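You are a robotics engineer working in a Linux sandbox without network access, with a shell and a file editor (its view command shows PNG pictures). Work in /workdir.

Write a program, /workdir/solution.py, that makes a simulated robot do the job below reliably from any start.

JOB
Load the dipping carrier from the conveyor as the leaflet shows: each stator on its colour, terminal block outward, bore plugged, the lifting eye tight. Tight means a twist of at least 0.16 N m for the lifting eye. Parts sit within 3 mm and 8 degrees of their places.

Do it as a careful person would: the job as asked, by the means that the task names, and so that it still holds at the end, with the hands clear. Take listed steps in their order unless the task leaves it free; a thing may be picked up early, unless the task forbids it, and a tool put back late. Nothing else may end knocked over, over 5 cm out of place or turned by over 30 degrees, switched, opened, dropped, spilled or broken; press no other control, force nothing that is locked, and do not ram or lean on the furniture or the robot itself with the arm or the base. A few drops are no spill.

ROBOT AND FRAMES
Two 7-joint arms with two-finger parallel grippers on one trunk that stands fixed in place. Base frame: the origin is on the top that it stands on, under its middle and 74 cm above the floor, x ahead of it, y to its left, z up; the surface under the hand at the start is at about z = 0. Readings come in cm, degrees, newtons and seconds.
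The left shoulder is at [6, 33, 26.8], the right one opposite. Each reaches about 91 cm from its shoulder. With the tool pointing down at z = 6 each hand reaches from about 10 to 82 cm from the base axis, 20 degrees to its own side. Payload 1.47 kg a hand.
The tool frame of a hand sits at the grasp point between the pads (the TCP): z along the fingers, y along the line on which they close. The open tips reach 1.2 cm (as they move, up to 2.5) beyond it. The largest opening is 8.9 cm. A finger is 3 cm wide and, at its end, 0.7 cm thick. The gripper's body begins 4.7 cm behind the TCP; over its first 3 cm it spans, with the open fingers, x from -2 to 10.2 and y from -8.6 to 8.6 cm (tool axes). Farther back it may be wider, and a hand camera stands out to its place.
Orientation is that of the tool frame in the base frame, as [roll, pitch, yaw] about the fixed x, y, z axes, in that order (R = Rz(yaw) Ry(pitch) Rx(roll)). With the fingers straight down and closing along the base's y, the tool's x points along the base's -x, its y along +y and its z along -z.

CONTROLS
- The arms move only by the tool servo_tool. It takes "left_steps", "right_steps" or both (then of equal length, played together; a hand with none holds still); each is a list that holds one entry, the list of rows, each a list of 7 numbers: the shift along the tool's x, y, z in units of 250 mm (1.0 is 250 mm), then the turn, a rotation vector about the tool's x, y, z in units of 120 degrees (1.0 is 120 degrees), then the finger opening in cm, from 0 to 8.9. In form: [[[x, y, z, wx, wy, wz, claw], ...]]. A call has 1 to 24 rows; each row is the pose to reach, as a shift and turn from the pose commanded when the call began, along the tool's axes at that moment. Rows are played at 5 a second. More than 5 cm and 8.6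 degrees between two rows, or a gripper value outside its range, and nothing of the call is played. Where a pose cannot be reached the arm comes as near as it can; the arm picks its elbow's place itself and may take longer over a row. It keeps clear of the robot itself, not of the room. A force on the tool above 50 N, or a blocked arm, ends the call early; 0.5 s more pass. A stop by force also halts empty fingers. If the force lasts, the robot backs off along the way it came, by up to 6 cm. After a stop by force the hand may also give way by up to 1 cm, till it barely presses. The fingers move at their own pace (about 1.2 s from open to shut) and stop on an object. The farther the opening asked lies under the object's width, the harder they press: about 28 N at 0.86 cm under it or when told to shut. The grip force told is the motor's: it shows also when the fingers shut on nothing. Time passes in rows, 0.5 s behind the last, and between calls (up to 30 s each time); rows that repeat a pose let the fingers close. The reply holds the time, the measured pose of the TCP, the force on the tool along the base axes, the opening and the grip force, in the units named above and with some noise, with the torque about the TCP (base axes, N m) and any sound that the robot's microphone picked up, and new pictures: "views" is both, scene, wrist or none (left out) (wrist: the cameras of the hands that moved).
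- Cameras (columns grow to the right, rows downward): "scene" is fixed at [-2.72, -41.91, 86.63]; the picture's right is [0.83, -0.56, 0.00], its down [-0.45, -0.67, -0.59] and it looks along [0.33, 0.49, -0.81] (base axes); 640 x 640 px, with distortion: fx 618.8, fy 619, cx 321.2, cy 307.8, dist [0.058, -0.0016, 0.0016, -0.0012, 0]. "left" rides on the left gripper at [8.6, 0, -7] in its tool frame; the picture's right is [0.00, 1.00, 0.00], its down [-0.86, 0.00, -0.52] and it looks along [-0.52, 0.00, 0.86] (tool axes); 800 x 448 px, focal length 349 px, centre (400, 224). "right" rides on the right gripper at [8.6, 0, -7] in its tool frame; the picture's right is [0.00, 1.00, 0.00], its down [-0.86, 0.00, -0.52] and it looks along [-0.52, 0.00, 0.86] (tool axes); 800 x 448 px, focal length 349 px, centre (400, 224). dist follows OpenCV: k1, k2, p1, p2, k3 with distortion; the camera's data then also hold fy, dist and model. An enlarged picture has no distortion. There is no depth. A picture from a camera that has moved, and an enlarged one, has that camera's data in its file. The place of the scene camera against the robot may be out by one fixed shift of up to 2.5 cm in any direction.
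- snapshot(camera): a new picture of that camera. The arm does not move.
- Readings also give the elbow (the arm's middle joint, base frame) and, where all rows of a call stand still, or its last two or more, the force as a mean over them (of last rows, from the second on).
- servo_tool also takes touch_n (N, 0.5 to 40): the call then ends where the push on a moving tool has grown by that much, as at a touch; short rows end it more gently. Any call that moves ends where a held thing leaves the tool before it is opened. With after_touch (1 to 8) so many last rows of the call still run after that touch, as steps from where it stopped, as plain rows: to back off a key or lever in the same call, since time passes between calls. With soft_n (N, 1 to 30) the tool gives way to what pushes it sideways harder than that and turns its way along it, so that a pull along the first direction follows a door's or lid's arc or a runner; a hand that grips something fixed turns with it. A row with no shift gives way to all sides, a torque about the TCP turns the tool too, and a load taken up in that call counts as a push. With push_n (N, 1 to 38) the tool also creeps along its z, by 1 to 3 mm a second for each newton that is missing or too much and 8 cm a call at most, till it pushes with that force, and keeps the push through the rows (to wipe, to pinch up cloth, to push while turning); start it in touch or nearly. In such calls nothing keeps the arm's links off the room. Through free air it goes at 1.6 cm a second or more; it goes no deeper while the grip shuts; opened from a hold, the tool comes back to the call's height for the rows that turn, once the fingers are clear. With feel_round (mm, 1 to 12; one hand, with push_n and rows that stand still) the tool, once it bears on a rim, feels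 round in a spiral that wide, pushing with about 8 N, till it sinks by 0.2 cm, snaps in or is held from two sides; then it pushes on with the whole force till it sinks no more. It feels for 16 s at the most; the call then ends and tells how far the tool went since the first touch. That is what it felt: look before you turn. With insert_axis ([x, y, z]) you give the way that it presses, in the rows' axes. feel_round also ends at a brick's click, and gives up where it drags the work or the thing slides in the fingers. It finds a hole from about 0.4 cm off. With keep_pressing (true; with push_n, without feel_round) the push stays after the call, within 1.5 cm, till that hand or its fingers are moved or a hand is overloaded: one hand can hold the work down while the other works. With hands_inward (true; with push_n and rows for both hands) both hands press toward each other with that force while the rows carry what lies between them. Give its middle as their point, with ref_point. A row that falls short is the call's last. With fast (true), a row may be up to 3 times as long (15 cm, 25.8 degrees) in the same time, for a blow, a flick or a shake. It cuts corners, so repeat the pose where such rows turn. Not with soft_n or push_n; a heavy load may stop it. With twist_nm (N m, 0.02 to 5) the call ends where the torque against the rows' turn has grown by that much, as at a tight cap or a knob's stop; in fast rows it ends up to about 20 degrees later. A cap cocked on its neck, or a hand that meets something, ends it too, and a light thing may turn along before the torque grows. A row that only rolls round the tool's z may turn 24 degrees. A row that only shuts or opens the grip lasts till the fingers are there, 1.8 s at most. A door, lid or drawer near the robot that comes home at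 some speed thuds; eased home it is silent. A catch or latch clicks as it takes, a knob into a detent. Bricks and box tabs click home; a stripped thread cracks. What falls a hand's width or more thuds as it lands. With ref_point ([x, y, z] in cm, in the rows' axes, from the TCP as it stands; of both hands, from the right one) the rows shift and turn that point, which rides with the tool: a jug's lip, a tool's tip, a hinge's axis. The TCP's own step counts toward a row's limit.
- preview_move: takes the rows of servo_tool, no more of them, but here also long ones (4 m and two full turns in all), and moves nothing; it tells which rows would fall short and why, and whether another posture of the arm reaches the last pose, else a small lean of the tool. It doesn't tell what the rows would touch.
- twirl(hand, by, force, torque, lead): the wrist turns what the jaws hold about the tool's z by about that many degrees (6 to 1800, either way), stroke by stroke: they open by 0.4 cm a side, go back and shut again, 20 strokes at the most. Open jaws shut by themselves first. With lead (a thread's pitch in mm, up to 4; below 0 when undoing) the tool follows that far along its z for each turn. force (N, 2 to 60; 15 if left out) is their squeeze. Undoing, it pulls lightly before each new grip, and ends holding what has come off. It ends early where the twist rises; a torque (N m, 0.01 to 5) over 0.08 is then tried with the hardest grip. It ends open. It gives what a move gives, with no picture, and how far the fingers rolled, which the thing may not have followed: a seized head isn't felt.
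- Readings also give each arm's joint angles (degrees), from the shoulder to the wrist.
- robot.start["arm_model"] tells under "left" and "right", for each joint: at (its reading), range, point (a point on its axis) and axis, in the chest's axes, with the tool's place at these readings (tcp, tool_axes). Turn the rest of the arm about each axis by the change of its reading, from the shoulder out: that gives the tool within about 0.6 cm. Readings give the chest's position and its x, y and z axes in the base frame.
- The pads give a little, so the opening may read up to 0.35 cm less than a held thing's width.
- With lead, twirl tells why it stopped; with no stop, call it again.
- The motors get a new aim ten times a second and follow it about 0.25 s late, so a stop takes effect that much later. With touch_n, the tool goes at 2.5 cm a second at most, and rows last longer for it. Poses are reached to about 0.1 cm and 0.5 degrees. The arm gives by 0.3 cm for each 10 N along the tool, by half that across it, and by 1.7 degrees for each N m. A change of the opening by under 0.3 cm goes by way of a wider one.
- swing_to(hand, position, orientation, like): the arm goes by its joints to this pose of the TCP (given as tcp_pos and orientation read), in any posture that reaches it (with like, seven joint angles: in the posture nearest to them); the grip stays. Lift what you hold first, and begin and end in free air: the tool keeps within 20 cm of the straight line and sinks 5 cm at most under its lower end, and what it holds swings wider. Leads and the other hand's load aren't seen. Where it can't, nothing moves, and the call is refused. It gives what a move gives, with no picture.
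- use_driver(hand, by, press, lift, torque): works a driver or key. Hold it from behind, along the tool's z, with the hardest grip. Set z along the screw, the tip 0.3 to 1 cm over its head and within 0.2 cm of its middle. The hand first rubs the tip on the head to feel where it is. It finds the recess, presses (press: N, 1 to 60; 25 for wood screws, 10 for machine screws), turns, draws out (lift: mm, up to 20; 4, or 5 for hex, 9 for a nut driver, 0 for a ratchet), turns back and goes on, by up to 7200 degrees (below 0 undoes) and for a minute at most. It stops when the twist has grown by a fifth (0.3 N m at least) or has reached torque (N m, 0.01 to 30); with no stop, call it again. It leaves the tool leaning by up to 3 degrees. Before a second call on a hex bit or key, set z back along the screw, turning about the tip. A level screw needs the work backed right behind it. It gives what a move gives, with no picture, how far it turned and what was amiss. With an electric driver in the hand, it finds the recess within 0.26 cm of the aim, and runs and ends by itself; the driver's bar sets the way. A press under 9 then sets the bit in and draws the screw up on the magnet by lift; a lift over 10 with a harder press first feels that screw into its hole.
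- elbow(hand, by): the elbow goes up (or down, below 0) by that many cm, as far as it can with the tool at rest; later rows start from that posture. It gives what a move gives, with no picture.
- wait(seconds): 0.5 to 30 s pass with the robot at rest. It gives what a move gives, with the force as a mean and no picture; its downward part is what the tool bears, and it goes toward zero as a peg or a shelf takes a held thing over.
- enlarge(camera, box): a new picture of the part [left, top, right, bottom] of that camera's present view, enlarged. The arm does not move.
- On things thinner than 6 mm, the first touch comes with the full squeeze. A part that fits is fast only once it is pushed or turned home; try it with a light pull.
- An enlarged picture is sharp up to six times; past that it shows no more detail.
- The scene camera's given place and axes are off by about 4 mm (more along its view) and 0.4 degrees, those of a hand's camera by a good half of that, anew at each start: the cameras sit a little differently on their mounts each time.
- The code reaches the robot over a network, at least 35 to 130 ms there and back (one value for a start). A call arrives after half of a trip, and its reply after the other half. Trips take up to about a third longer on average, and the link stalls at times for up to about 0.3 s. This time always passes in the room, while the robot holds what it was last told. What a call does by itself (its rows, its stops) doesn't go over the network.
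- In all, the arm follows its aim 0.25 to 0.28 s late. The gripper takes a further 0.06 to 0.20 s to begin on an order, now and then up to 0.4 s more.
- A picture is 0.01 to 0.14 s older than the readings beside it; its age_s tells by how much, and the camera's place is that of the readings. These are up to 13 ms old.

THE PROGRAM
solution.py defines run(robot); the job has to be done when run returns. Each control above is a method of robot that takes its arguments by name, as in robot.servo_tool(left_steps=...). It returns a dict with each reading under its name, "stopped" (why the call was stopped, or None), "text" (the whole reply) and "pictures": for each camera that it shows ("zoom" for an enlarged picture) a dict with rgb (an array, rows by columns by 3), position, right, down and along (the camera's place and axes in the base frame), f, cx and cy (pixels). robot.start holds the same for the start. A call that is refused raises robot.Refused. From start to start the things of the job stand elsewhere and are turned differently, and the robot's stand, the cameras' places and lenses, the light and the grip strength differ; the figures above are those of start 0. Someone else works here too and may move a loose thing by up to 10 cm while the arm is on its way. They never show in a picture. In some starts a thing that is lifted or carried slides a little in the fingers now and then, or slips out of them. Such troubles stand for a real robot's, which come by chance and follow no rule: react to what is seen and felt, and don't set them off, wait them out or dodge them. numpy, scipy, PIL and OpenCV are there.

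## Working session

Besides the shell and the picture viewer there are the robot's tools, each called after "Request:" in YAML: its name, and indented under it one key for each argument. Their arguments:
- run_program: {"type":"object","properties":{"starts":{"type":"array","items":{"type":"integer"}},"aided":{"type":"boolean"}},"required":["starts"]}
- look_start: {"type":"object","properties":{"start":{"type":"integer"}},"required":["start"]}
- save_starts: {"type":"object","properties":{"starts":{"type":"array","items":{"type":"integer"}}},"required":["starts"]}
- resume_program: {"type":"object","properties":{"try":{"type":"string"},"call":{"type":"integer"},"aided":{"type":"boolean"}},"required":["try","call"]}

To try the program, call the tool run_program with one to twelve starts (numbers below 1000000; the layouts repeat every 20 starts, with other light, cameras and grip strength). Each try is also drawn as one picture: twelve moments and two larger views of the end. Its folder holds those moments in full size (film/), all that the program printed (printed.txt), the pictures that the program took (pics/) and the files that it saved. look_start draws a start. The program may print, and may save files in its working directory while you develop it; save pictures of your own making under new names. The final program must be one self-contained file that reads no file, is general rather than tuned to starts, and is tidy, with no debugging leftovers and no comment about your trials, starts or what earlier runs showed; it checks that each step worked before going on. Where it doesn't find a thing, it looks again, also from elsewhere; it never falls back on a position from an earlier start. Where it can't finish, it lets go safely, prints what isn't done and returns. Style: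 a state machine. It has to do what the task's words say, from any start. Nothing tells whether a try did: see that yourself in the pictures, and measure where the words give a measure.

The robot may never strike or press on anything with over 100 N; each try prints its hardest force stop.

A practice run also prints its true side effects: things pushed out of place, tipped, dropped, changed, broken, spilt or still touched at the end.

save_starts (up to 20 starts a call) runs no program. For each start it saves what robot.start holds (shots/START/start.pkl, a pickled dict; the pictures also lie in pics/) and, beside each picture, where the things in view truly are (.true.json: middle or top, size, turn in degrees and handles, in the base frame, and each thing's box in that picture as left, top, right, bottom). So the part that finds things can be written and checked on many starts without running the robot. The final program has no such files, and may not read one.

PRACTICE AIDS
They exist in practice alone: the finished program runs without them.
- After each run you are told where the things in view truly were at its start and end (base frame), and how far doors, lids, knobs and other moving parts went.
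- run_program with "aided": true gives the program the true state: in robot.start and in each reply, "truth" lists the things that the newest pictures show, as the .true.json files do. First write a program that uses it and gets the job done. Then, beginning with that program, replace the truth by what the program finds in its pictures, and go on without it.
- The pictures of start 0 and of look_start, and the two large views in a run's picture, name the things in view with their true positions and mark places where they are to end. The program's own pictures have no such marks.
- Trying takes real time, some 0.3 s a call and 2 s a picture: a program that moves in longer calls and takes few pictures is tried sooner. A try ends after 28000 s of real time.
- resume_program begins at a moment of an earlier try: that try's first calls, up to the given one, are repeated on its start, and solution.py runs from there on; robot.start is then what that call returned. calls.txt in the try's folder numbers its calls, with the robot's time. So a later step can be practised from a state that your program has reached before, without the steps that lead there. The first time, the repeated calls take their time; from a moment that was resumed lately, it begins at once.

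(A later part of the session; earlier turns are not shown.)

```bash
cd /workdir && cat src/g_job.py
```

```text
# ---------------------------------------------------------------- the job

# Stations (x, y, yaw, tilt) from which the table is looked over, for the left hand.
OVERVIEWS = [(30, 50, 10, 22), (38, 28, 0, 22), (22, 15, -25, 15), (30, 6, -50, 25)]
OUTSKIRTS = [(48, 30, 0, 25), (46, 54, 20, 25), (14, 60, 80, 15), (14, 8, -80, 10)]

# Heights of a part's foot above its goal: where it is carried to, and where it starts to go in.
HOVER = {'stator': 10.4, 'plug': 10.4, 'eye': 2.3}
ENTRY = {'stator': 2.4, 'plug': 6.6, 'eye': 1.5}
# The heights at which the foot may come to rest when it has gone in.
HOME = {'stator': (-0.6, 0.6), 'plug': (-0.8, 1.5), 'eye': (0.2, 1.4)}
SIDESTEPS = [*0.13 * toward(np.arange(0, 360, 90)), *0.28 * toward(np.arange(0, 360, 45))]

THREAD_PITCH = 0.125
THREAD_START = 108
TIGHT = 0.28
MOST_TRIES = 14
MOST_TROUBLES = 25

Step = namedtuple('Step', 'kind colour')
STEPS = [Step(kind, colour) for kind in ('stator', 'plug') for colour in SEATS]
EYE_STEP = Step('eye', None)


class Job:
    """The state machine. Each state is a method that returns the next state."""

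    def __init__(self, robot):
        self.robot, self.scene = robot, Scene()
        self.hands = [Hand(robot, side, self.scene) for side in ('right', 'left')]
        self.hand = self.hands[0]
        self.step = self.part = self.grasp = None
        self.tries, self.troubles = Counter(), 0

    def run(self):
        state = self.survey
        while state:
            try:
                state = state()
            except (Trouble, self.robot.Refused) as trouble:
                print(f'{state.__name__}: {trouble}')
                self.troubles += 1
                state = self.recover if self.troubles < MOST_TROUBLES else self.finish

    # States

    def survey(self):
        """Look over the table with each hand, true its camera on the carrier, find the rest."""
        scene, views = self.scene, []
        for hand in self.hands:
            hand.rise(HIGH)
        for hand in self.hands:
            self.use(hand)
            own = self.overview(OVERVIEWS)
            if scene.carrier.pose is None and not scene.find(scene.carrier, own):
                own += self.overview(OUTSKIRTS)
                if not scene.find(scene.carrier, own):
                    self.hands.reverse()
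                    raise Trouble('the carrier is not in sight')
            centre = scene.carrier.pose[:3, 3]
            for wrist in (-115, 115):
                tool = viewpoint(centre, 39, hand.azimuth(centre) + wrist, 10)
                if hand.travel(raised(tool, HIGH - 2)):
                    own.append(hand.look())
            scene.calibrate(hand.camera, own)
            views += own
        for thing in scene.missing():
            scene.find(thing, views)
        return self.choose

    def choose(self):
        """Take the leaflet's first open step and a part for it."""
        scene = self.scene
        if scene.missing():
            return self.search
        scene.place_conveyor()
        self.note_seats()
        steps_left = self.open_steps()
        if not steps_left:
            return self.inspect
        self.step = steps_left[0]
        spare = [part for part in self.parts_for(self.step) if not part.seat]
        if self.part not in spare:
            self.part = min(spare, key=lambda part: length(part.middle - scene.carrier.middle))
        if self.step.kind == 'plug':
            self.step = max((step for step in steps_left if step.kind == 'plug'),
                            key=lambda step: length(self.goal(step)[:3, 3] - self.part.middle))
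        return self.approach if self.may_try(self.part) else self.finish

    def search(self):
        """Look for a missing thing: where it was last, then from ever more places."""
        thing, views = self.scene.missing()[0], []
        if not self.may_try(('search', thing)):
            return self.finish
        thing.lose()
        place = self.scene.carrier.middle if thing.last_pose is None else thing.last_seen
        for hand in self.hands_near(place):
            self.use(hand)
            for stations in (None, OVERVIEWS, OUTSKIRTS):
                views += (self.overview(stations) if stations
                          else hand.look_around(place * (1, 1, 0) + 3 * UP, 34))
                if self.scene.find(thing, views, thoroughly=True) and self.examine(thing):
                    return self.choose
                self.use(hand)
        print(f'The {thing.name} is nowhere in sight.')
        self.tries['search', thing] += MOST_TRIES // 2
        return self.choose

    def approach(self):
        """Bring a hand over the part and see that it is still there."""
        part = self.part
        for hand in self.hands_near(part.middle):
            self.use(hand)
            plan = plan_grasp(hand, part, self.goal(self.step), (MOUNT, STAND, LAY))
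            if plan:
                break
        else:
            return self.dislodge
        self.grasp, way = plan
        hand.follow(way)
        view, before = hand.look(), part.pose
        if not self.scene.track(part, [view]):
            part.lose()
        self.scene.review(view)
        if self.scene.missing() or apart(before, part.pose, 0.6, 8):
            return self.choose
        return self.pick

    def dislodge(self):
        """Press the shut fingers on a part that can't be gripped, and drag it into more room."""
        part = self.part
        part.failed_tools.clear()
        part.doubted = True
        for hand in self.hands_near(part.middle):
            self.use(hand)
            hand.opening = 0
            plan = plan_drag(hand, part)
            if plan:
                break
        else:
            raise Trouble(f'no hand can get at the {part.name}')
        tool, shift, way = plan
        hand.follow(way)
        if hand.feel(backed(tool, -0.6), 4):
            hand.play(line([hand.aim, shifted(hand.aim, shift)], 0.4), push_n=5, touch_n=14)
        part.pose = shifted(part.pose, (hand.tool - tool)[:3, 3] * (1, 1, 0))
        hand.move(backed(hand.aim, APPROACH))
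        return self.choose

    def pick(self):
        """Close the fingers on the part and lift it."""
        hand, part, grasp = self.hand, self.part, self.grasp
        tool = part.pose @ grasp.relative
        part.failed_tools.append(tool)
        hand.move(backed(tool, APPROACH - 1))
        if hand.feel(tool, 5) and apart(hand.tool, tool, 0.35, 3):
            part.lose()
            raise Trouble(f'the fingers have met something on their way to the {part.name}')
        hand.grip(grasp.width - 1.4)
        if abs(hand.width - grasp.width) > 0.4:
            part.lose()
            raise Trouble(f'the fingers have closed to {hand.width} cm, not on the {part.name}')
        error = invert(hand.tool) @ tool
        error = frame(error[:3, 3] * (1, 0, 1), turn_of(error) * (0, 1, 0))
        hand.held, hand.hold = part, error @ invert(grasp.relative)
        if hand.feel(shifted(hand.aim, 2.5 * UP), 12):
            hand.feel(tool, 12)
            hand.release(grasp.opening)
            part.lose()
            raise Trouble(f'the {part.name} is stuck')
        part.failed_tools.clear()
        return self.carry if grasp.purpose == MOUNT else self.set_aside

    def carry(self):
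        """Take the part to a safe height over its goal."""
        hand = self.hand
        for tool in mounting_tools(hand, self.goal(self.step)):
            there = length((tool - hand.aim)[:2, 3]) < 0.5 and not apart(tool, hand.aim, 4, 45)
            if there or hand.travel(shifted(tool, HOVER[self.part.kind] * UP), [tool]):
                return self.insert
        return self.set_aside

    def set_aside(self):
        """Put the held part on a free place, to take it anew."""
        hand, part = self.hand, self.part
        cloud = self.scene.cloud(part)
        for tool in resting_tools(hand, self.grasp.purpose):
            fresh = all(apart(other, tool, 10, 45) for other in part.failed_tools)
            if fresh and tool_gap(tool, self.grasp.opening, cloud) > 0.15:
                way = hand.route(shifted(tool, 1.5 * UP), [tool])
                if way:
                    break
        else:
            raise Trouble(f'there is no place to put the {part.name} down')
        part.failed_tools.append(tool)
        hand.follow(way)
        hand.feel(shifted(tool, -1.0 * UP), 4, 0.3)
        part.failed_tools.clear()
        self.let_go()
        self.examine(part)
        return self.choose

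    def insert(self):
        """Line the part up by sight and lower it until it touches."""
        hand, scene, kind = self.hand, self.scene, self.part.kind
        for height in (ENTRY[kind], ENTRY[kind] - 0.1):
            view = hand.look()
            hand.follow_slide(view)
            target = scene.stators[self.step.colour] if kind == 'plug' else scene.carrier
            if not scene.centre(target, view):
                target.doubted = True
                raise Trouble(f'the {target.name} is not where it was')
            tool = min(mounting_tools(hand, self.goal(self.step)),
                       key=lambda option: length(turn_of(invert(hand.aim) @ option)))
            hand.move(shifted(tool, height * UP))
        if not self.lower_home(tool):
            print(f'The {self.part.name} has not gone in.')
            hand.move(shifted(tool, HOVER[kind] * UP))
            return self.set_aside
        if kind == 'eye':
            return self.start_thread
        self.let_go()
        return self.verify

    def verify(self):
        """See where the part has come to stand."""
        self.part.pose = self.goal(self.step)
        if not (self.scene.track(self.part, [self.hand.look()]) and self.fills(self.part, self.step)):
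            self.examine(self.part)
        return self.choose

    def start_thread(self):
        """Turn the eye on under a light push, and pull to feel that the thread has caught."""
        hand = self.hand
        for _ in range(3):
            hand.roll(170, push_n=4)
            rest = hand.aim
            if hand.feel(shifted(rest, 0.6 * UP), 5, 0.15):
                hand.move(rest)
                return self.run_down
            hand.roll(-170)
            hand.feel(shifted(hand.aim, -1.0 * UP), 5, 0.2)
        hand.feel(shifted(hand.aim, 2 * UP), 10)
        return self.set_aside

    def run_down(self):
        """Screw the eye down by half turns until the twist rises."""
        hand = self.hand
        for _ in range(14):
            self.regrip()
            if hand.roll(180, twist_nm=0.15):
                return self.tighten
            hand.move(shifted(hand.aim, -THREAD_PITCH / 2 * UP))
        self.let_go()
        raise Trouble('the lifting eye does not come tight')

    def tighten(self):
        """Turn on in small steps until the twist, read at rest, is well above what is asked."""
        hand = self.hand
        self.regrip()
        for _ in range(16):
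            hand.roll(3)
            if hand.twist() >= TIGHT:
                self.let_go()
                self.part.pose = standing(*self.goal(EYE_STEP)[:3, 3], yaw_of(hand.tool))
                self.part.seat = EYE_STEP
                return self.choose
        return self.run_down if self.may_try('tighten') else self.finish

    def inspect(self):
        """Look the loaded carrier over from three sides; whatever is amiss is done again."""
        scene = self.scene
        views = self.hand.look_around(scene.carrier.middle, 28)
        if not scene.track(scene.carrier, views):
            scene.carrier.lose()
            return self.choose
        for part in scene.parts:
            if not (scene.track(part, views) and self.fills(part, part.seat)):
                part.lose()
        return self.choose if scene.missing() and self.may_try('inspect') else self.finish

    def recover(self):
        """Get back to a state with an empty hand in free air."""
        hand = self.hand
        if hand.held:
            hand.rise(hand.aim[2, 3] + 5)
            return self.set_aside
        hand.grip(max(hand.width + 1.0, 3.0))
        hand.rise(max(hand.aim[2, 3], 20))
        return self.choose if all(h.camera.calibrated for h in self.hands) else self.survey

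    def finish(self):
        """Leave nothing in the hands, take them away, and tell what isn't done."""
        for hand in sorted(self.hands, key=lambda hand: hand is not self.hand):
            try:
                if hand.held:
                    hand.feel(shifted(hand.aim, -hand.aim[2, 3] * UP), 4)
                    self.let_go()
                hand.park()
            except (Trouble, self.robot.Refused) as trouble:
                print(f'finish: {trouble}')
        names = {'stator': 'the {} stator is not on its seat', 'plug': 'the {} bore is not plugged',
                 'eye': 'the lifting eye is not tight'}
        undone = [names[step.kind].format(step.colour) for step in self.open_steps()]
        print(f'Not done: {"; ".join(undone)}.' if undone else 'The carrier is loaded.')

    # The leaflet's steps

    def goal(self, step):
        if step.kind == 'plug':
            return self.scene.stators[step.colour].pose
        place = seat_place(step.colour) if step.colour else standing(0, 0, POST_TOP, THREAD_START)
        return self.scene.carrier.pose @ place

    def parts_for(self, step):
        return [part for part in self.scene.parts if part.kind == step.kind
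                and (part.kind != 'stator' or part.colour == step.colour)]

    def open_steps(self):
        done = [part.seat for part in self.scene.parts]
        return [step for step in STEPS + [EYE_STEP] if step not in done]

    def fills(self, part, step):
        goal = self.goal(step._replace(kind='stator'))
        error = invert(goal) @ part.pose
        angle = length(turn_of(error)) if part.kind == 'stator' else tilt_of(error)
        return length(error[:3, 3]) < 0.27 and angle < 6

    def note_seats(self):
        for step in self.open_steps():
            for part in self.parts_for(step):
                if step != EYE_STEP and not part.seat and self.fills(part, step):
                    part.seat = step

    def may_try(self, what):
        self.tries[what] += 1
        return self.tries[what] <= MOST_TRIES

    # Shared moves

    def hands_near(self, place):
        return sorted(self.hands, key=lambda hand: hand.radius(place) - 15 * (hand is self.hand))

    def use(self, hand):
        for other in self.hands:
            if other is not hand or other.wound_up:
                self.hand = other
                other.park()
        self.hand = hand

    def overview(self, stations):
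        hand = self.hand
        return [hand.look() for station in stations if hand.travel(hand.station(*station))]

    def examine(self, thing):
        """Look closely at a thing from several sides; it is lost if it isn't there."""
        self.use(self.hands_near(thing.middle)[0])
        views = self.hand.look_around(thing.middle, 19 + thing.shape.reach)
        if not (views and self.scene.examine(thing, views)):
            thing.lose()
        return thing.pose is not None

    def lower_home(self, tool):
        """Lower the held part till it touches; if that is too early, try a little to the sides."""
        hand, (low, high) = self.hand, HOME[self.part.kind]
        touched = hand.feel(shifted(tool, low * UP), 6, 0.35)
        for offset in SIDESTEPS:
            height = (hand.tool - tool)[2, 3]
            if height < high:
                return touched
            hand.move(shifted(tool, offset + (height + 0.5) * UP))
            touched = hand.feel(shifted(tool, offset + low * UP), 7, 0.35)
        return False

    def let_go(self):
        hand = self.hand
        hand.release(min(self.grasp.opening, self.grasp.width + 1.2))
        hand.move(backed(hand.aim, APPROACH))

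    def regrip(self):
        """Take the eye's ring again half a turn back, if the wrist has room for that."""
        hand = self.hand
        if hand.wrist + 180 > WRIST_LIMIT:
            return
        hand.release(5.8)
        hand.roll(-180, 22)
        hand.grip(0)
        if abs(hand.width - self.grasp.width) > 0.4:
            raise Trouble('the fingers have missed the ring of the lifting eye')


def run(robot):
    Job(robot).run()
```

```bash
cd /workdir && cat src/e_hand.py src/f_plan.py
```

```text
# ---------------------------------------------------------------- the hands

DOWN = frame(turn=(180, 0, 0))
WRIST_LIMIT = 160
FOREARM_TWIST = 24
UPPER_ARM_TWIST = 90
PARK_POSTURE = [-46, -47, 0, 140, 0, 75, 0]
HIGH = 33.0


class Trouble(Exception):
    """A step has gone wrong."""


def tool_pose(position, yaw, tilt=0.0):
    """Fingers down and the camera toward `yaw`; a positive tilt raises the camera's side."""
    return frame(position, yaw * UP) @ DOWN @ frame(turn=(0, tilt, 0))


def yaw_of(tool):
    return bearing([tool[..., 0, 0] - tool[..., 1, 1], tool[..., 1, 0] + tool[..., 0, 1]])


def viewpoint(point, distance, yaw, tilt):
    """The tool's pose from which its camera sees a point just clear of the fingers."""
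    sight = transform(CAMERA_MOUNT, distance * unit(np.array([0, -0.15, 1])))[0]
    return tool_pose(point, yaw, tilt) @ frame(-sight)


def backed(tool, distance):
    return tool @ frame(-distance * UP)


def raised(pose, height):
    return shifted(pose, max(0.0, height - pose[2, 3]) * UP)


def tool_gap(tool, opening, cloud):
    """How far the gripper, and the wrist when it hangs low, keep from the cloud and the table."""
    gap = gripper_shape(round(opening, 1)).gap(tool, cloud)
    return min(gap, WRIST.gap(tool, cloud)) if tilt_of(tool @ DOWN) > 35 else gap


def line(corners, stride, turn=8.0):
    """Poses along the corners, at most `stride` cm and `turn` degrees apart."""
    poses = []
    for start, end in zip(corners, corners[1:]):
        change = invert(start) @ end
        count = 1 + int(max(length(change[:3, 3]) / stride, length(turn_of(change)) / turn))
        share = np.arange(1, count + 1)[:, None] / count
        poses += list(start @ frame(share * change[:3, 3], share * turn_of(change)))
    return poses


class Hand:
    """An arm with its gripper and camera. `aim` is the pose that it was last commanded to,
    `held` the part in its fingers and `hold` that part's pose in the tool's frame."""

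    def __init__(self, robot, side, scene):
        self.robot, self.side, self.scene = robot, side, scene
        self.readings = robot.start
        self.shoulder = SHOULDERS[side]
        self.outward = np.sign(self.shoulder[1])
        self.camera = Camera()
        self.aim, self.opening = self.tool, WIDEST
        self.held = self.hold = None

    def read(self, name):
        return np.array(self.readings[f'{self.side}_{name}'])

    @property
    def tool(self):
        turn = Rotation.from_euler('xyz', self.read('orientation'), degrees=True)
        return frame(self.read('tcp_pos'), turn.as_rotvec(degrees=True))

    @property
    def width(self):
        return float(self.read('grip_width'))

    @property
    def wrist(self):
        """The present wrist angle, on the same side of a half turn as the last joint."""
        joint = self.outward * self.read('joint angles')[6]
        return joint + wrap(self.wrist_at(self.aim) - joint)

    @property
    def wound_up(self):
        return abs(self.read('joint angles')[2]) > UPPER_ARM_TWIST

    def wrist_at(self, tool):
        return wrap(yaw_of(tool) - self.azimuth(tool[..., :3, 3]))

    def azimuth(self, points):
        return bearing((points[..., :2] - self.shoulder).T)

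    def radius(self, points):
        return length(points[..., :2] - self.shoulder)

    def slack(self, tools):
        """How far the wrist is from being cramped against the arm's column."""
        return self.radius(backed(tools, 25)[..., :3, 3]) - 23

    def strain(self, tools):
        """How awkward poses are for the arm: 0 is easy, above 3 hardly possible."""
        slack, wrist = self.slack(tools), abs(self.wrist_at(tools)) / WRIST_LIMIT
        return (wrist ** 2 + 10 * (wrist > 1) + (tilt_of(tools @ DOWN) / 45) ** 2
                + 4 * ramp(slack, 0, -12) ** 2 + 4 * ramp(slack, 35, 49))

    def look(self):
        picture = self.robot.snapshot(camera=self.side)['pictures'][self.side]
        view = View(picture, self.camera, self.width)
        self.camera.note(view, self.tool)
        return view

    def check_hold(self, gone):
        part = self.held
        part.pose = self.tool @ self.hold
        if gone or self.width < self.opening + 0.35:
            self.held = None
            part.lose()
            raise Trouble(f'the {part.name} has left the fingers')

    def follow_slide(self, view):
        """Correct the hold if a view shows that the part has slid down or turned."""
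        part, pose = self.held, self.tool @ self.hold
        spread = (0.1, 0.02, 0.4, 0.3, 3, 4) if part.kind == 'stator' else (0, 0, 0.4, 0, 0, 0)
        fitter = Fitter(part.shape, [view], spread, axes=tool_pose(0, yaw_of(self.tool)))
        match = fitter.refine(fitter.evolve(shifted(pose, steps(-2.5, 0.4, 0.05)[:, None] * UP)))
        change = invert(pose) @ match.pose
        moved = (pose - match.pose)[2, 3] > 0.25 or length(turn_of(change)) > 2.5
        if moved and match.worth > fitter.assess(pose).worth + 0.1:
            print(f'The {part.name} has slid in the fingers.')
            self.hold, part.pose = self.hold @ change, match.pose

    # Moving

    def rows(self, poses):
        rows, turn = [], np.zeros(3)
        for change in invert(self.aim) @ np.array(poses):
            short = turn_of(change)
            long = short - 360 * unit(short)
            turn = short if length(short - turn) <= length(long - turn) else long
            rows.append([*change[:3, 3] / 25, *turn / 120, self.opening])
        return {f'{self.side}_steps': [np.array(rows).tolist()]}

    def reaches(self, poses):
        try:
            return 'fall short' not in self.robot.preview_move(**self.rows(poses))['text']
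        except self.robot.Refused:
            return False

    def play(self, poses, **options):
        """Go through the poses. True if a touch or a twist, as asked for, has ended that."""
        for batch in np.array_split(poses, 1 + (len(poses) - 1) // 22):
            start = self.aim
            self.readings = self.robot.servo_tool(**self.rows(batch), **options)
            stopped = self.readings['stopped'] or ''
            error = invert(batch[-1]) @ self.tool
            self.aim = self.tool
            if self.held:
                self.check_hold('left the tool' in stopped)
            if "row's line" in stopped:
                way = unit((batch[-1] - start)[:3, 3])
                self.aim = shifted(start, way * dot(way, (self.tool - start)[:3, 3]))
            if 'asked' in stopped:
                return True
            if stopped or length(error[:3, 3]) > 1.2 or length(turn_of(error)) > 3:
                raise Trouble(stopped or f'the {self.side} arm has fallen short')
            if 'push_n' not in options:
                self.aim = batch[-1] @ frame(0.12 * error[:3, 3], 0.12 * turn_of(error))
        return False

    def move(self, end, stride=1.5):
        self.play(line([self.aim, end], stride) + [end] * 2)

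    def feel(self, end, force, stride=0.5):
        """Move straight to a pose, or until the push has grown by `force`; True at a touch."""
        return self.play(line([self.aim, end], stride), touch_n=force)

    def roll(self, angle, pace=8.0, **options):
        """Turn about the tool's z; a positive angle is clockwise from above."""
        turns = np.linspace(0, angle, 2 + int(abs(angle) / pace))[1:, None] * UP
        return self.play(self.aim @ frame(turn=turns), **options)

    def grip(self, opening):
        self.opening = float(np.clip(opening, 0, WIDEST))
        self.play([self.aim] * 3)

    def release(self, opening):
        self.held = None
        self.grip(opening)

    def twist(self):
        """The torque against a clockwise turn, as the median of several readings."""
        return np.median([self.robot.wait(seconds=0.5)[f'{self.side}_moment'][2]
                          for _ in range(5)])

    # Finding a way

    def gap(self, tool, cloud):
        """How far the gripper and what it holds keep from the cloud at a pose."""
        gap = tool_gap(tool, max(self.width, self.opening), cloud)
        return min(gap, self.held.shape.gap(tool @ self.hold, cloud)) if self.held else gap

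    def sweep(self, start, end):
        """Corners of a way that keeps off the arm's column and within the wrist's range."""
        ends = []
        for tool, wrist in ((start, self.wrist), (end, self.wrist_at(end))):
            place = tool[:3, 3]
            lean = frame(turn=-self.azimuth(place) * UP) @ tool @ DOWN @ frame(turn=-wrist * UP)
            ends.append([*place, *turn_of(lean), wrist, min(self.radius(place), 24)])
        change = np.subtract(*ends)
        count = 2 + int(max(length(change[:3]) / 7, abs(change[6]) / 24))
        corners = []
        for values in np.linspace(*ends, min(count, 18)):
            place, lean, (wrist, least) = np.split(values, [3, 6])
            azimuth = self.azimuth(place)
            place = place + toward(azimuth) * max(0, least - self.radius(place))
            corners.append(frame(place, azimuth * UP) @ frame(turn=lean) @ tool_pose(0, wrist))
        return corners

    def route(self, end, onward=()):
        """The lowest clear way to a pose, if the arm can take it and go `onward`; else None."""
        cloud, ways = self.scene.cloud(self.held), []
        wanted = min(1.0, self.gap(end, cloud) - 0.1)
        if wanted < 0:
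            return None
        for height in np.arange(min(self.aim[2, 3], end[2, 3]), HIGH + 8, 1.5):
            way = self.sweep(raised(self.aim, height), raised(end, height))
            ways.append((min(self.gap(tool, cloud) for tool in way[:1] + line(way, 2.0)), way))
            if ways[-1][0] >= wanted:
                break
        gap, way = max(ways, key=lambda option: round(option[0], 1))
        return [*way, end] if gap >= 0 and self.reaches([*way, end, *onward]) else None

    def follow(self, way):
        self.play(line([self.aim, *way], 2.5 if self.held else 4.0) + way[-1:] * 2)
        if abs(self.read('joint angles')[4]) > FOREARM_TWIST and self.slack(self.aim) > 3:
            self.readings = self.robot.elbow(hand=self.side, by=20)

    def travel(self, end, onward=()):
        way = self.route(end, onward)
        if way:
            self.follow(way)
        return bool(way)

    def rise(self, height):
        """Straight up, or as far as the arm gets."""
        for lower in (0, 3, 6, 9):
            end = raised(self.aim, height - lower)
            if self.reaches([end]):
                self.move(end, 3.0)
                return

    def station(self, x, y, yaw, tilt=25.0):
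        """A pose high above the table, given for the left hand and mirrored for the right."""
        return tool_pose((x, y * self.outward, HIGH), yaw * self.outward, tilt)

    def park(self):
        """Go out of the other arm's way; by the joints if the arm is wound up or stuck."""
        end, self.opening = self.station(26, 54, 45, 10), WIDEST
        stuck = apart(self.aim, end, 1, 5) and not self.travel(end)
        if stuck:
            self.rise(HIGH + 6)
        if stuck or self.wound_up:
            angles = Rotation.from_matrix(end[:3, :3]).as_euler('xyz', degrees=True)
            with suppress(self.robot.Refused):
                self.readings = self.robot.swing_to(hand=self.side, position=end[:3, 3].tolist(),
                                                    orientation=angles.tolist(), like=PARK_POSTURE)
                self.aim = self.tool

    def look_around(self, point, distance):
        """Views of a point from up to three sides."""
        self.opening = WIDEST
        views = []
        for wrist in np.array([115, 0, -115]) * (1 if self.wrist > 0 else -1):
            for farther, share in grid((0, 6, 14), (1, 0.5)):
                yaw = self.azimuth(point) + share * wrist
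                if self.travel(viewpoint(point, distance + farther, yaw, farther - 8)):
                    views.append(self.look())
                    break
        return views
# ---------------------------------------------------------------- choosing grasps and places

# Where the pads may close on a part: its width there, the height on its axis, how far the tips
# may go past that point, and the tool's bearings about the axis (None: any). Each kind's first
# grip is the one that it is mounted with.
Grip = namedtuple('Grip', 'width height depth spins')
GRIPS = {'stator': [Grip(5.4, 3.1, 1.35, None)],
         'plug': [Grip(1.6, 6.3, 0.9, None), Grip(2.9, 3.3, 1.0, None)],
         'eye': [Grip(0.9, 3.36, 1.5, (0, 180)), Grip(4.3, 3.36, 1.0, (90, 270)),
                 Grip(2.6, 0.6, 0.8, None)]}

# What a grasp is good for, best first: to mount the part, to stand it on the table for a new
# grasp, or only to lay it there.
MOUNT, STAND, LAY = range(3)
APPROACH = 6.0
Grasp = namedtuple('Grasp', 'cost purpose relative width opening')


def resting_tilt(pitch, purpose):
    """The tool's tilt at which a part, gripped at a pitch to its axis, stands or lies."""
    return pitch - 90 * np.sign(pitch) * (purpose == LAY)


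def table_gap(tools, opening):
    corners = np.vstack([box.lattice(1, []) for box in gripper_shape(opening).solids])
    return transform(tools, corners)[..., 2].min(-1)


def grasp_options(hand, part, goal, purpose):
    """Grasps that keep off the table and suit the purpose, the easiest first."""
    options = []
    for rank, grip in enumerate(GRIPS[part.kind][:1 if purpose == MOUNT else None]):
        spins = grip.spins or bearing(part.pose[2, :2]) + np.arange(0, 360, 15)
        pitches, sides, depths = np.arange(-180, 180, 10), (-1.1, 0, 1.1), (grip.depth, 0.4)
        if purpose == MOUNT and part.kind == 'plug':
            pitches, depths = np.arange(-30, 31, 10), (grip.depth, 0.65)
        elif purpose == MOUNT:
            spins, pitches, sides, depths = (0, 180), (0,), (0,), depths[:1]
        spin, pitch, side, depth = grid(spins, pitches, sides, depths).T
        pads = frame(np.column_stack([side, 0 * side, depth - tip_reach(grip.width)]))
        relative = (frame(grip.height * UP, spin[:, None] * UP) @ DOWN
                    @ frame(turn=pitch[:, None] * toward(90)) @ pads)
        tools = part.pose @ relative
        tilt = resting_tilt(pitch, purpose)
        height = min(part.shape.size) / 2 if purpose == LAY else grip.height
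        resting = frame(height * UP) @ DOWN @ frame(turn=tilt[:, None] * toward(90)) @ pads
        cost = (hand.strain(tools) + (tilt / 45) ** 2 + 2 * abs(tools[:, 2, 1])
                + 0.2 * (rank + abs(side)) + 0.7 * (grip.depth - depth))
        if purpose == MOUNT and part.kind == 'stator':
            cost += hand.strain(goal @ relative)
        usable = ((cost < 8) & (table_gap(tools, grip.width) > 0.1)
                  & (abs(tilt) <= 60) & (table_gap(resting, grip.width) > 0.2))
        options += [Grasp(c, purpose, r, grip.width, None)
                    for c, r in zip(cost[usable], relative[usable])]
    return sorted(options, key=lambda grasp: grasp.cost)


def clear_grasps(part, options, cloud):
    """Those options that the fingers can get to, with the opening for it, the best first."""
    own = np.insert(transform(part.pose, part.shape.points), 3, 0, 1)
    grasps = []
    for grasp in options[:900]:
        tool = part.pose @ grasp.relative
        shut = gripper_shape(round(grasp.width + 0.4, 1))
        if shut.gap(tool, cloud) < 0.1 or shut.gap(tool, own) < 0.1:
            continue
        for spare in (1.9, 0.8):
            opening = round(grasp.width + spare, 1)
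            gap = min(tool_gap(backed(tool, distance), opening, cloud)
                      for distance in np.linspace(0, APPROACH, 4))
            if gap > 0.1:
                cost = grasp.cost + ramp(gap, 1.0, 0) + 0.5 * (spare < 1)
                grasps.append(grasp._replace(cost=cost, opening=opening))
        if len(grasps) > 200:
            break
    return sorted(grasps, key=lambda grasp: grasp.cost)


def plan_grasp(hand, part, goal, purposes):
    """The best grasp that the arm can reach and the way to its approach, or None."""
    cloud = hand.scene.cloud(part)
    for purpose in purposes:
        refused = list(part.failed_tools)
        for grasp in clear_grasps(part, grasp_options(hand, part, goal, purpose), cloud):
            tool = part.pose @ grasp.relative
            if len(refused) > 25 or not all(apart(other, tool, 4, 8) for other in refused):
                continue
            hand.opening = grasp.opening
            way = hand.route(backed(tool, APPROACH), [tool, shifted(tool, 7 * UP)])
            if way:
                return grasp, way
            refused.append(tool)
    return None


def drag_shifts(part, cloud):
    """Level shifts along gaps as wide as the part, the one into the most room first."""
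    floor = transform(part.pose, part.shape.points)[:, 2].min()
    walls = KDTree(cloud[cloud[:, 2] > floor + 0.9, :2])
    shifts = toward(np.arange(0, 360, 10))[:, None] * np.arange(0, 10.1, 0.5)[:, None]
    room = walls.query((part.middle + shifts)[..., :2])[0]
    free = np.minimum.accumulate(room, 1) > min(room[0, 0], min(part.shape.size) / 2) - 0.2
    ends = np.s_[:, 8::6]
    return shifts[ends][free[ends]][np.argsort(-room[ends][free[ends]])]


def plan_drag(hand, part):
    """Where the shut fingers can press on the part, the shift to drag it by, and the way there."""
    cloud, points = hand.scene.cloud(part), transform(part.pose, part.shape.points)
    top = points[points[:, 2] > points[:, 2].max() - 0.15]
    tips = [top.mean(0), *(top.mean(0) + 2 * top[[top[:, 2].argmax(), 0, -1]]) / 3]
    tools = np.array([shifted(backed(tool_pose(tip, yaw, tilt), tip_reach(0)),
                              1.5 * abs(np.sin(np.radians(tilt))) * UP)
                      for tip in tips for yaw in range(0, 360, 15) for tilt in range(-40, 41, 20)])
    tools = np.array([tool for tool in tools if tool_gap(tool, 0, cloud) > 0.1]).reshape(-1, 4, 4)
    for shift in drag_shifts(part, cloud)[:20] if len(tools) else ():
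        gaps = np.array([min(tool_gap(pose, 0, cloud) for pose in
                             line([backed(tool, APPROACH), tool, shifted(tool, shift)], 1.5))
                         for tool in tools])
        cost = hand.strain(tools) + 2 * ramp(gaps, 0.8, 0)
        for tool in tools[gaps > 0.1][np.argsort(cost[gaps > 0.1])][:6]:
            way = hand.route(backed(tool, APPROACH), [tool, shifted(tool, shift)])
            if way:
                return tool, shift, way
    return None


def free_places(hand):
    """Places on the table with room around them and in the hand's easy reach, the best first."""
    scene = hand.scene
    places = scene.carrier.pose[:3, 3] + grid(steps(-20, 26, 3), steps(-48, 48, 3), [0])
    places = places[abs(hand.radius(places) - 37) < 12]
    room = KDTree(scene.cloud(hand.held)[:, :2]).query(places[:, :2])[0]
    cost = (0.1 * length(places - hand.aim[:3, 3]) + 0.1 * abs(hand.radius(places) - 38)
            - np.minimum(room, 13))
    return places[room > 5][np.argsort(cost[room > 5])]


def resting_tools(hand, purpose):
    """Tool poses at which the held part stands or lies on a free place, the best first."""
    axis = hand.hold[:3, 2]
    tilt = resting_tilt(bearing([-axis[2], axis[0]]), purpose)
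    for place in free_places(hand)[:12:3]:
        azimuth = hand.azimuth(place)
        tools = np.array([tool_pose(place, azimuth + wrist, tilt) for wrist in steps(-150, 150, 27)])
        lowest = transform(tools[0] @ hand.hold, hand.held.shape.points)[:, 2].min()
        cost = hand.strain(tools) + abs(hand.wrist_at(tools) - hand.wrist) / 200
        if purpose == LAY:
            cost += 2 * dot((tools @ hand.hold)[:, :3, 2], toward(azimuth))
        yield from shifted(tools, -lowest * UP)[np.argsort(cost)]


def mounting_tools(hand, goal):
    """Tool poses at which the held part is at its goal, the best first."""
    tools = (goal @ invert(hand.hold))[None]
    if hand.held.kind == 'plug':
        spins = bearing(goal[:3, 0]) - yaw_of(tools[0]) + np.array([0, 180])
    elif hand.held.kind == 'eye':
        wrist = hand.wrist_at(tools[0])
        spins = np.array([np.clip(wrist % 180, 30, 150), 90]) - wrist
    else:
        return tools
    tools = goal @ frame(turn=spins[:, None] * UP) @ invert(hand.hold)
    return tools if hand.held.kind == 'eye' else tools[np.argsort(hand.strain(tools))]
```

```bash
cd /workdir && cat src/d_scene.py dev/wrap.py dev/x_res.py | cut -c1-220 | head -420
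```

```text
# ---------------------------------------------------------------- the things and where they are

# How a kind of thing is looked for: the size of its patch of colour, where that lies on it, the
# heights that it can have, the first uncertainty of place and yaw, and what convinces: the least
# agreement of colours and of edges, and the least share of its outline in sight.
Looks = namedtuple('Looks', 'size anchor heights shift yaw colour edges seen')
LOOKS = {'carrier': Looks(6, seat_place('blue')[:3, 3], (0.7, 4), 0.8, 6, 0.3, 0.45, 0.12),
         'leaflet': Looks(22, (7, 0, 13), (13,), 3.0, 10, 0.5, 0.55, 0.25),
         'stator': Looks(5, (0, 0, 3.4), (3.2, 5, 7, 8.5, 10, 11.5), 0.6, 20, 0.36, 0.38, 0.25),
         'plug': Looks(3, (0, 0, 3.2), (1.6, 3.4, 5.5, 7.5, 9.5), 0.6, 0, 0.3, 0.53, 0.25),
         'eye': Looks(3, (0, 0, 2.7), (1, 2.8, 5, 7, 9, 11.5), 0.6, 20, 0.35, 0.45, 0.25)}

# Changes of pose that show so little that each is tried after a fit.
NEAR_MISSES = {'stator': frame(turn=np.arange(0, 360, 5)[:, None] * UP),
               'leaflet': frame(np.arange(-15, 15, 0.25)[:, None] * toward(90))}


class Thing:
    """A thing in the room. Its pose is None while it isn't known; `seat` is the leaflet's step
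    that it has been used for."""

    def __init__(self, name, kind, shape, colour=None, pose=None, margin=0.0):
        self.name, self.kind, self.shape, self.colour = name, kind, shape, colour
        self.pose, self.margin = pose, margin
        self.last_pose = self.seat = None
        self.doubted = False
        self.close_views, self.failed_tools = [], []

    @property
    def middle(self):
        return transform(self.pose, self.shape.middle)[0]

    @property
    def last_seen(self):
        return transform(self.last_pose, self.shape.middle)[0]

    @property
    def stands(self):
        return tilt_of(self.pose) < 0.01 and np.isclose(self.pose[2, 3], LEVELS, atol=1e-3).any()

    def distance(self, points):
        return self.shape.distance(transform(invert(self.pose), points))

    def is_like(self, match):
        looks = LOOKS[self.kind]
        return (match.colour > looks.colour and match.edges > looks.edges
                and match.seen > looks.seen and match.worth > 0.6)

    def lose(self):
        if self.pose is not None:
            self.last_pose = self.pose
        self.pose = self.seat = None
        self.doubted, self.close_views = False, []


def best(matches):
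    return max(matches, key=lambda match: match.worth)


def on_level(pose):
    """The standing pose that a nearly standing one comes to, or None."""
    for level in LEVELS:
        if tilt_of(pose) < 5 and abs(pose[2, 3] - level) < 0.3:
            return standing(*pose[:2, 3], level, bearing(pose[:3, 0]))
    return None


class Scene:
    def __init__(self):
        self.carrier = Thing('carrier', 'carrier', carrier_shape(), 'blue')
        self.leaflet = Thing('leaflet', 'leaflet', leaflet_shape(), 'white', margin=1.0)
        self.stators = {colour: Thing(f'{colour} stator', 'stator', stator_shape(colour), colour)
                        for colour in SEATS}
        plug = plug_shape()
        self.plugs = [Thing('plug', 'plug', plug, 'white') for _ in SEATS]
        self.eye = Thing('lifting eye', 'eye', eye_shape(), 'brass')
        self.parts = [*self.stators.values(), *self.plugs, self.eye]
        self.loose = [self.carrier, self.leaflet, *self.parts]
        self.conveyor = Thing('conveyor', 'fixture', conveyor_shape(), margin=0.15)
        self.fixed = [self.conveyor,
                      Thing('trunk', 'fixture', trunk_shape(), pose=np.eye(4), margin=1.5)]

    def around(self, thing):
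        """The other things whose places are known."""
        return [other for other in self.loose + self.fixed if other is not thing
                and other.pose is not None and not (other.seat and self.carrier.pose is None)]

    def missing(self):
        return [thing for thing in self.loose if thing.pose is None or thing.doubted]

    def cloud(self, without=None):
        """Surface points of the known things, each with the margin to keep from it."""
        return np.vstack([np.insert(transform(thing.pose, thing.shape.points), 3, thing.margin, 1)
                          for thing in self.around(without)])

    def fitter(self, thing, views, freely=False):
        """A fitter for the thing as it stands or, if `freely`, in any attitude."""
        looks = LOOKS[thing.kind]
        spread = [looks.shift] * 3 + [20] * 3 if freely else [looks.shift] * 2 + [0, 0, 0, looks.yaw]
        return Fitter(thing.shape, views, spread, self.around(thing))

    def fit(self, thing, views, poses, freely=False):
        """The best match at or near any of the poses."""
        fitter = self.fitter(thing, views, freely)
        starts = [fitter.evolve(np.array(poses), *((11, 300) if freely else ()))]
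        match = best(fitter.refine(pose) for pose in starts + [poses[0]] * (len(poses) == 1))
        if thing.kind in NEAR_MISSES:
            pose = fitter.best_of(match.pose @ NEAR_MISSES[thing.kind], 0.1 * fitter.range)[0]
            match = best([match, fitter.refine(pose)])
        return match

    def accept(self, thing, match):
        """Take a convincing match as the thing's place; the carrier's load goes with it."""
        if not thing.is_like(match):
            return False
        before = thing.last_pose if thing.pose is None else thing.pose
        for part in self.parts:
            if part.seat and thing is self.carrier:
                part.pose = match.pose @ invert(before) @ part.pose
        thing.pose = match.pose
        if thing.kind == 'plug' and before is not None:  # Its spin doesn't show.
            thing.pose = match.pose @ frame(turn=-turn_of(invert(before) @ match.pose) * UP)
        return True

    def track(self, thing, views):
        """Confirm a thing near where it was, and correct its place."""
        if thing.stands:
            return self.accept(thing, self.fit(thing, views, [thing.pose]))
        pose = self.fitter(thing, views + thing.close_views, freely=True).refine(thing.pose).pose
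        return self.accept(thing, self.fitter(thing, views).assess(pose))

    def centre(self, thing, view):
        """Track what a part is to go onto. The held part may hide a stator's terminal block,
        so a stator's yaw is kept."""
        if thing is self.carrier:
            return self.track(thing, [view])
        fitter = Fitter(thing.shape, [view], (0.3, 0.3, 0, 0, 0, 0), self.around(thing))
        return self.accept(thing, fitter.refine(fitter.evolve(thing.pose[None])))

    def examine(self, thing, views):
        """Settle a thing's place and attitude on views from several sides."""
        if thing not in self.parts:
            return self.track(thing, views)
        match = best([self.fit(thing, views, [thing.pose], freely=True),
                      self.tumbled(thing, views, thing.middle)])
        pose = on_level(match.pose)
        thing.close_views = views if pose is None else []
        return self.accept(thing, match if pose is None else self.fit(thing, views, [pose]))

    def review(self, view):
        """Give up the places of loose things that a view should show well and doesn't."""
        for thing in self.loose:
            if thing.pose is not None and not thing.seat and view.shows(thing.middle):
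                match = self.fitter(thing, [view]).assess(thing.pose)
                if match.seen > 0.7 and match.edges < 0.2 and match.colour < 0.3:
                    thing.lose()

    def calibrate(self, camera, views):
        """Find how a camera sits on its mount from its views of the carrier."""
        fitter = self.fitter(self.carrier, views)
        for _ in range(2):
            self.carrier.pose = fitter.refine(self.carrier.pose, camera).pose
        camera.calibrated = True

    def place_conveyor(self):
        """The conveyor lies under the row of stators, as they stand at first."""
        row = np.array([stator.pose[:3, 3] for stator in self.stators.values()])
        row = row[np.isclose(row[:, 2], PALLET_TOP)]
        if self.conveyor.pose is None and len(row) > 1:
            row = row[np.argsort(length(row - self.carrier.middle))]
            self.conveyor.pose = standing(*row[0, :2], 0, bearing(row[-1] - row[0]))

    def floor(self, place):
        on_plate = self.carrier.pose is not None and self.carrier.distance((*place[:2], 0.3)) < 0
        return PLATE_TOP if on_plate else 0.0

    def upright(self, thing, views, spot):
        """The best match of a thing that stands on the first view's line of sight to a spot."""
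        looks, eye = LOOKS[thing.kind], views[0].pose[:3, 3]
        levels = (self.floor(spot), PALLET_TOP) if thing in self.parts else (0.0,)
        heights = RANDOM.choice(levels, (700, 1)) + looks.anchor[2]
        places = eye + (spot - eye) * (heights - eye[2]) / (spot[2] - eye[2])
        places += RANDOM.normal(size=places.shape) * (looks.shift, looks.shift, 0)
        poses = frame(places, RANDOM.uniform(0, 360, heights.shape) * UP)
        return self.fit(thing, views, poses @ frame(np.negative(looks.anchor)))

    def tumbled(self, thing, views, spot):
        """The best match of a part in any attitude at a spot."""
        turns = Rotation.from_quat(RANDOM.normal(size=(1500, 4))).as_rotvec(degrees=True)
        poses = frame(spot + RANDOM.normal(size=turns.shape) * 0.5, turns)
        anchor = LOOKS[thing.kind].anchor
        return self.fit(thing, views, poses @ frame(np.negative(anchor)), freely=True)

    def likely_spots(self, thing, views, thoroughly):
        """Where the thing's colours show best; if `thoroughly`, also where they show near its
        last place, and for a plug all over the carrier's plate, which is as pale."""
        looks, others = LOOKS[thing.kind], self.around(thing)

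        def free(spots):
            return list(spots[np.min([other.distance(spots) for other in others], 0) > 0.3])

        def nearest_first(spots):
            return sorted(spots, key=lambda spot: length((spot - thing.last_seen)[:2]))

        weak = []
        for colour in [thing.colour] + ['copper'] * (thing.kind == 'stator'):
            spots = free(blobs(views, colour, looks.size, looks.heights)[:60])
            yield from spots[:10]
            weak += spots[10:]
        if thoroughly and thing.last_pose is not None:
            yield from nearest_first(weak)[:6]
            if thing.kind == 'plug':
                plate = grid(steps(-10, 10, 3.3), steps(-10, 10, 3.3), [2.5])
                yield from nearest_first(free(transform(self.carrier.pose, plate)))

    def find(self, thing, views, thoroughly=False):
        """Look for a thing all over the views: standing or, if `thoroughly`, in any attitude."""
        looks, matches = LOOKS[thing.kind], []
        open_views = [view.behind(self.around(thing)) for view in views]
        for spot in self.likely_spots(thing, open_views, thoroughly):
            near = sorted((view for view, free in zip(views, open_views) if free.shows(spot)),
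                          key=lambda view: length(view.pose[:3, 3] - spot))[:4]
            if near:
                matches.append(self.upright(thing, near, spot))
            if len(near) > 1 and thoroughly and thing in self.parts:
                matches.append(self.tumbled(thing, near, spot))
            matches = [match for match in matches if thing.is_like(match) and match.seen > 0.5]
            if any(match.edges > looks.edges + 0.13 and match.seen > 1 for match in matches):
                break
        return bool(matches) and self.accept(thing, best(matches))


# ======================= development wrapper (not in the final file)
import pickle as _pk, time as _tm, traceback as _tb
from PIL import Image as _Im
import builtins as _bi
_LOG = open('log.txt', 'w', buffering=1)
def print(*a, **k):
    _bi.print(*a, file=_LOG)
    if not str(a[0]).startswith((' ', '[')): _bi.print(*a)
np.set_printoptions(precision=2, suppress=True, linewidth=200)
_G = {'truth': [], 'n': 0, 'calls': 0, 'clock': 0, 'job': None}
def _d(T): return 'None' if T is None else f"({T[0,3]:.2f},{T[1,3]:.2f},{T[2,3]:.2f}) yaw {bearing(T[:3,0]):.1f} tilt {tilt_of(T):.1f}"
def _true(t, T):
    k = {'stator': t.colour}.get(t.kind, t.kind); c = transform(T, t.shape.middle)[0]
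    L = [x for x in _G['truth'] or [] if k in x['name']]
    return (min(L, key=lambda x: length(np.array(x['centre']) - c)) if L else None), c
def _terr(t, T):
    x, c = _true(t, T)
    return '' if x is None else f"| err {c - x['centre']} yaw {x['yaw']} tilt {x['tilt']}"
class _Rob:
    def __init__(s, r): s.r = r; s.start = r.start; s.Refused = r.Refused
    def __getattr__(s, n):
        def f(**k):
            _G['calls'] += 1
            try: r = getattr(s.r, n)(**k)
            except s.Refused as e: print('      REFUSED', n, str(e)[:200]); raise
            if 'clock' in r: _G['clock'] = r['clock']
            if r.get('truth') is not None and n in ('snapshot', 'enlarge'): _G['truth'] = r['truth']
            if n == 'preview_move' and 'short' in r['text']: print('      preview:', r['text'][:230])
            if n in ('elbow', 'swing_to'): print('      ' + n, np.round(r[k['hand'] + '_joint angles']))
            if 'feel_round' in k: print('      FEEL', r['stopped'], [l for l in r['text'].split('\n') if not l.startswith(('left_', 'right_', 'chest', 'clock'))], r[('left' if 'left_steps' in k else 'right') + '_tcp_pos'
            if r.get('stopped'):
                h = 'left' if 'left_steps' in k else 'right'
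                print('      stop:', r['stopped'][:110], r.get(h + '_tcp_pos'), r.get(h + '_force'))
            for l in r.get('text', '').split('\n'):
                if l.startswith(('sound', 'heard')) or 'thud' in l: print('      ', l)
            return r
        return f
def _patch(cls, name):
    def deco(f):
        o = getattr(cls, name)
        def g(*a, **k): return f(o, *a, **k)
        g.__name__ = name; setattr(cls, name, g)
    return deco
@_patch(View, '__init__')
def _(o, s, picture, *a): o(s, picture, *a); _G['rgb'] = picture['rgb']
@_patch(Hand, 'look')
def _(o, s, *a, **k):
    v = o(s, *a, **k); _G['n'] += 1; v.n = _G['n']
    _Im.fromarray(_G['rgb']).save(f'v{v.n:03d}.png', compress_level=1)
    _pk.dump(dict(side=s.side, given=v.given, bias=s.camera.bias, mount=s.camera.mount, focal=v.focal, centre=v.centre, width=s.width, tool=s.tool, truth=_G['truth'],
                  held=s.held and s.scene.loose.index(s.held), hold=s.hold, poses=[t.pose for t in s.scene.loose], joints=s.read('joint angles')), open(f'v{v.n:03d}.pkl', 'wb'))
    print(f'    view {v.n} {s.side} {s.tool[:3,3]} yaw {yaw_of(s.tool):.0f} lean {tilt_of(s.tool @ DOWN):.0f} J {s.read("joint angles").round().astype(int)}')
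    return v
@_patch(Scene, 'accept')
def _(o, s, t, m):
    ok = o(s, t, m); print(f'    {"ok " if ok else "NO "}{t.name} {_d(m.pose)} c{m.colour:.2f} e{m.edges:.2f} s{m.seen:.1f}', _terr(t, m.pose)); return ok
@_patch(Thing, 'lose')
def _(o, s): print('    LOSE', s.name, _d(s.pose), _terr(s, s.pose) if s.pose is not None else ''); return o(s)
@_patch(Hand, 'twist')
def _(o, s): r = o(s); print(f'      twist {r:.3f} yaw {yaw_of(s.tool):.1f} z {s.tool[2,3]:.2f}', s.read('force')); return r
@_patch(Hand, 'follow_slide')
def _(o, h, v):
    old = h.hold; o(h, v); p = h.held
    x, c = _true(p, h.tool @ old); mid = lambda T: transform(T, p.shape.middle)[0]
    tr = '' if x is None else f"TRUE shift {rotate(invert(h.tool), x['centre'] - c)} yaw {wrap(x['yaw'] - bearing((h.tool @ old)[:3,0])):.0f} tilt {x['tilt']} (exp {tilt_of(h.tool @ old):.0f})"
    print(f'    hold v{v.n} {p.name} w{h.width} used {mid(h.hold) - mid(old)} {turn_of(h.hold @ invert(old))}', tr)
for _n in 'survey choose search approach dislodge pick carry set_aside insert verify start_thread run_down tighten inspect recover finish'.split() + globals().get('_MORE', []):
    @_patch(Job, _n)
    def _(o, s, _n=_n):
        if _n != 'choose': print(f"[{_G['calls']} t{_G['clock']:.0f} cpu{_tm.process_time():.0f}] {_n.upper()} {s.part and s.part.name} {s.step and s.step.colour}")
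        if _n == 'pick':
            g = s.grasp; T = s.part.pose @ g.relative; a = invert(g.relative)[:3, 2]
            print(f'    grasp {s.hand.side} purpose {g.purpose} cost {g.cost:.2f} width {g.width} open {g.opening} pitch {bearing([-a[2], a[0]]):.0f} lean {tilt_of(T @ DOWN):.0f} wrist {s.hand.wrist_at(T):.0f}')
        return o(s)
def run(robot):
    job = _G['job'] = Job(_Rob(robot))
    try:
        globals().get('_setup', lambda j: None)(job)
        job.run()
    except Exception: print(_tb.format_exc())


def _setup(job):
    sc = job.scene
    for t, T in zip(sc.loose + [sc.conveyor], [[[0.999999539019161, -0.0009601882451543126, 0.0, 23.028932016962887], [0.0009601882451543011, 0.9999995390191619, 0.0, 4.968575503141328], [0.0, 0.0, 0.9999999999999998, 1.
    for h in job.hands:
        h.camera.bias, h.camera.mount = map(np.array, {'right': ([[0.9999997487450233, -0.00018584063776285823, -0.0006840856288126415, 0.08568175164672454], [0.00018537101189267257, 0.9999997471769579, -0.00068650098905
        if h.side == 'left': job.hand = h
    job.survey = job.choose
```

Request:
resume_program:
  try: "015_start1"
  call: 569
  aided: true

```text
start 1: the program ran to its end; ended at 2607 s after 482 calls; force stops 0; side effects: none; picture: runs/016_start1/film.png
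truly, at the start (base frame, cm): blue-banded stator middle [25.0, 26.5, 9.4], turned 90.0 degrees; red-banded stator middle [25.0, 35.4, 9.4], turned -90.0 degrees; green-banded stator middle [25.0, 44.2, 9.4], turned 0.0 degrees; yellow-banded stator middle [25.0, 53.1, 9.4], turned -180.0 degrees; masking plug middle [23.9, -16.0, 3.6], turned 150.0 degrees; masking plug middle [28.4, -9.7, 3.6], turned -179.0 degrees; masking plug middle [24.1, -29.4, 3.6], turned -5.0 degrees; masking plug middle [13.1, -14.7, 3.6], turned 53.0 degrees; lifting eye middle [35.9, -25.6, 2.8], turned -174.0 degrees; leaflet middle [50.7, 4.5, 13.3], turned -86.0 degrees; small pallet middle [25.0, 26.5, 6.8], turned -90.0 degrees; small pallet middle [25.0, 35.4, 6.8], turned -90.0 degrees; dipping carrier middle [23.0, 5.0, 5.0], turned -90.0 degrees; small pallet middle [25.0, 44.2, 6.8], turned -90.0 degrees; small pallet middle [25.0, 53.1, 6.8], turned -90.0 degrees
truly, at the end (base frame, cm): blue-banded stator middle [27.9, 0.1, 3.8], turned -45.0 degrees; red-banded stator middle [18.1, 9.8, 3.8], turned 136.0 degrees; green-banded stator middle [27.9, 9.8, 3.8], turned 44.0 degrees; yellow-banded stator middle [18.2, 0.2, 3.8], turned -136.0 degrees; masking plug middle [18.1, 9.7, 4.3], turned -101.0 degrees; masking plug middle [22.9, 9.2, 2.1], turned 141.0 degrees; masking plug middle [24.1, -29.4, 3.6], turned -5.0 degrees; masking plug middle [27.8, 9.8, 4.3], turned 23.0 degrees; lifting eye middle [35.9, -25.6, 2.8], turned -174.0 degrees; small pallet middle [25.0, 53.1, 6.8], turned -90.0 degrees; small pallet middle [25.0, 44.2, 6.8], turned -90.0 degrees; small pallet middle [25.0, 35.4, 6.8], turned -90.0 degrees; small pallet middle [25.0, 26.5, 6.8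], turned -90.0 degrees
dislodge: the left arm has fallen short
dislodge: the left arm has fallen short
dislodge: the left arm has fallen short
dislodge: the left arm has fallen short
dislodge: the left arm has fallen short
dislodge: the left arm has fallen short
dislodge: the left arm has fallen short
dislodge: the left arm has fallen short
dislodge: the left arm has fallen short
dislodge: the left arm has fallen short
dislodge: the left arm has fallen short
dislodge: the left arm has fallen short
dislodge: the left arm has fallen short
Not done: the blue bore is not plugged; the yellow bore is not plugged; the lifting eye is not tight.
```

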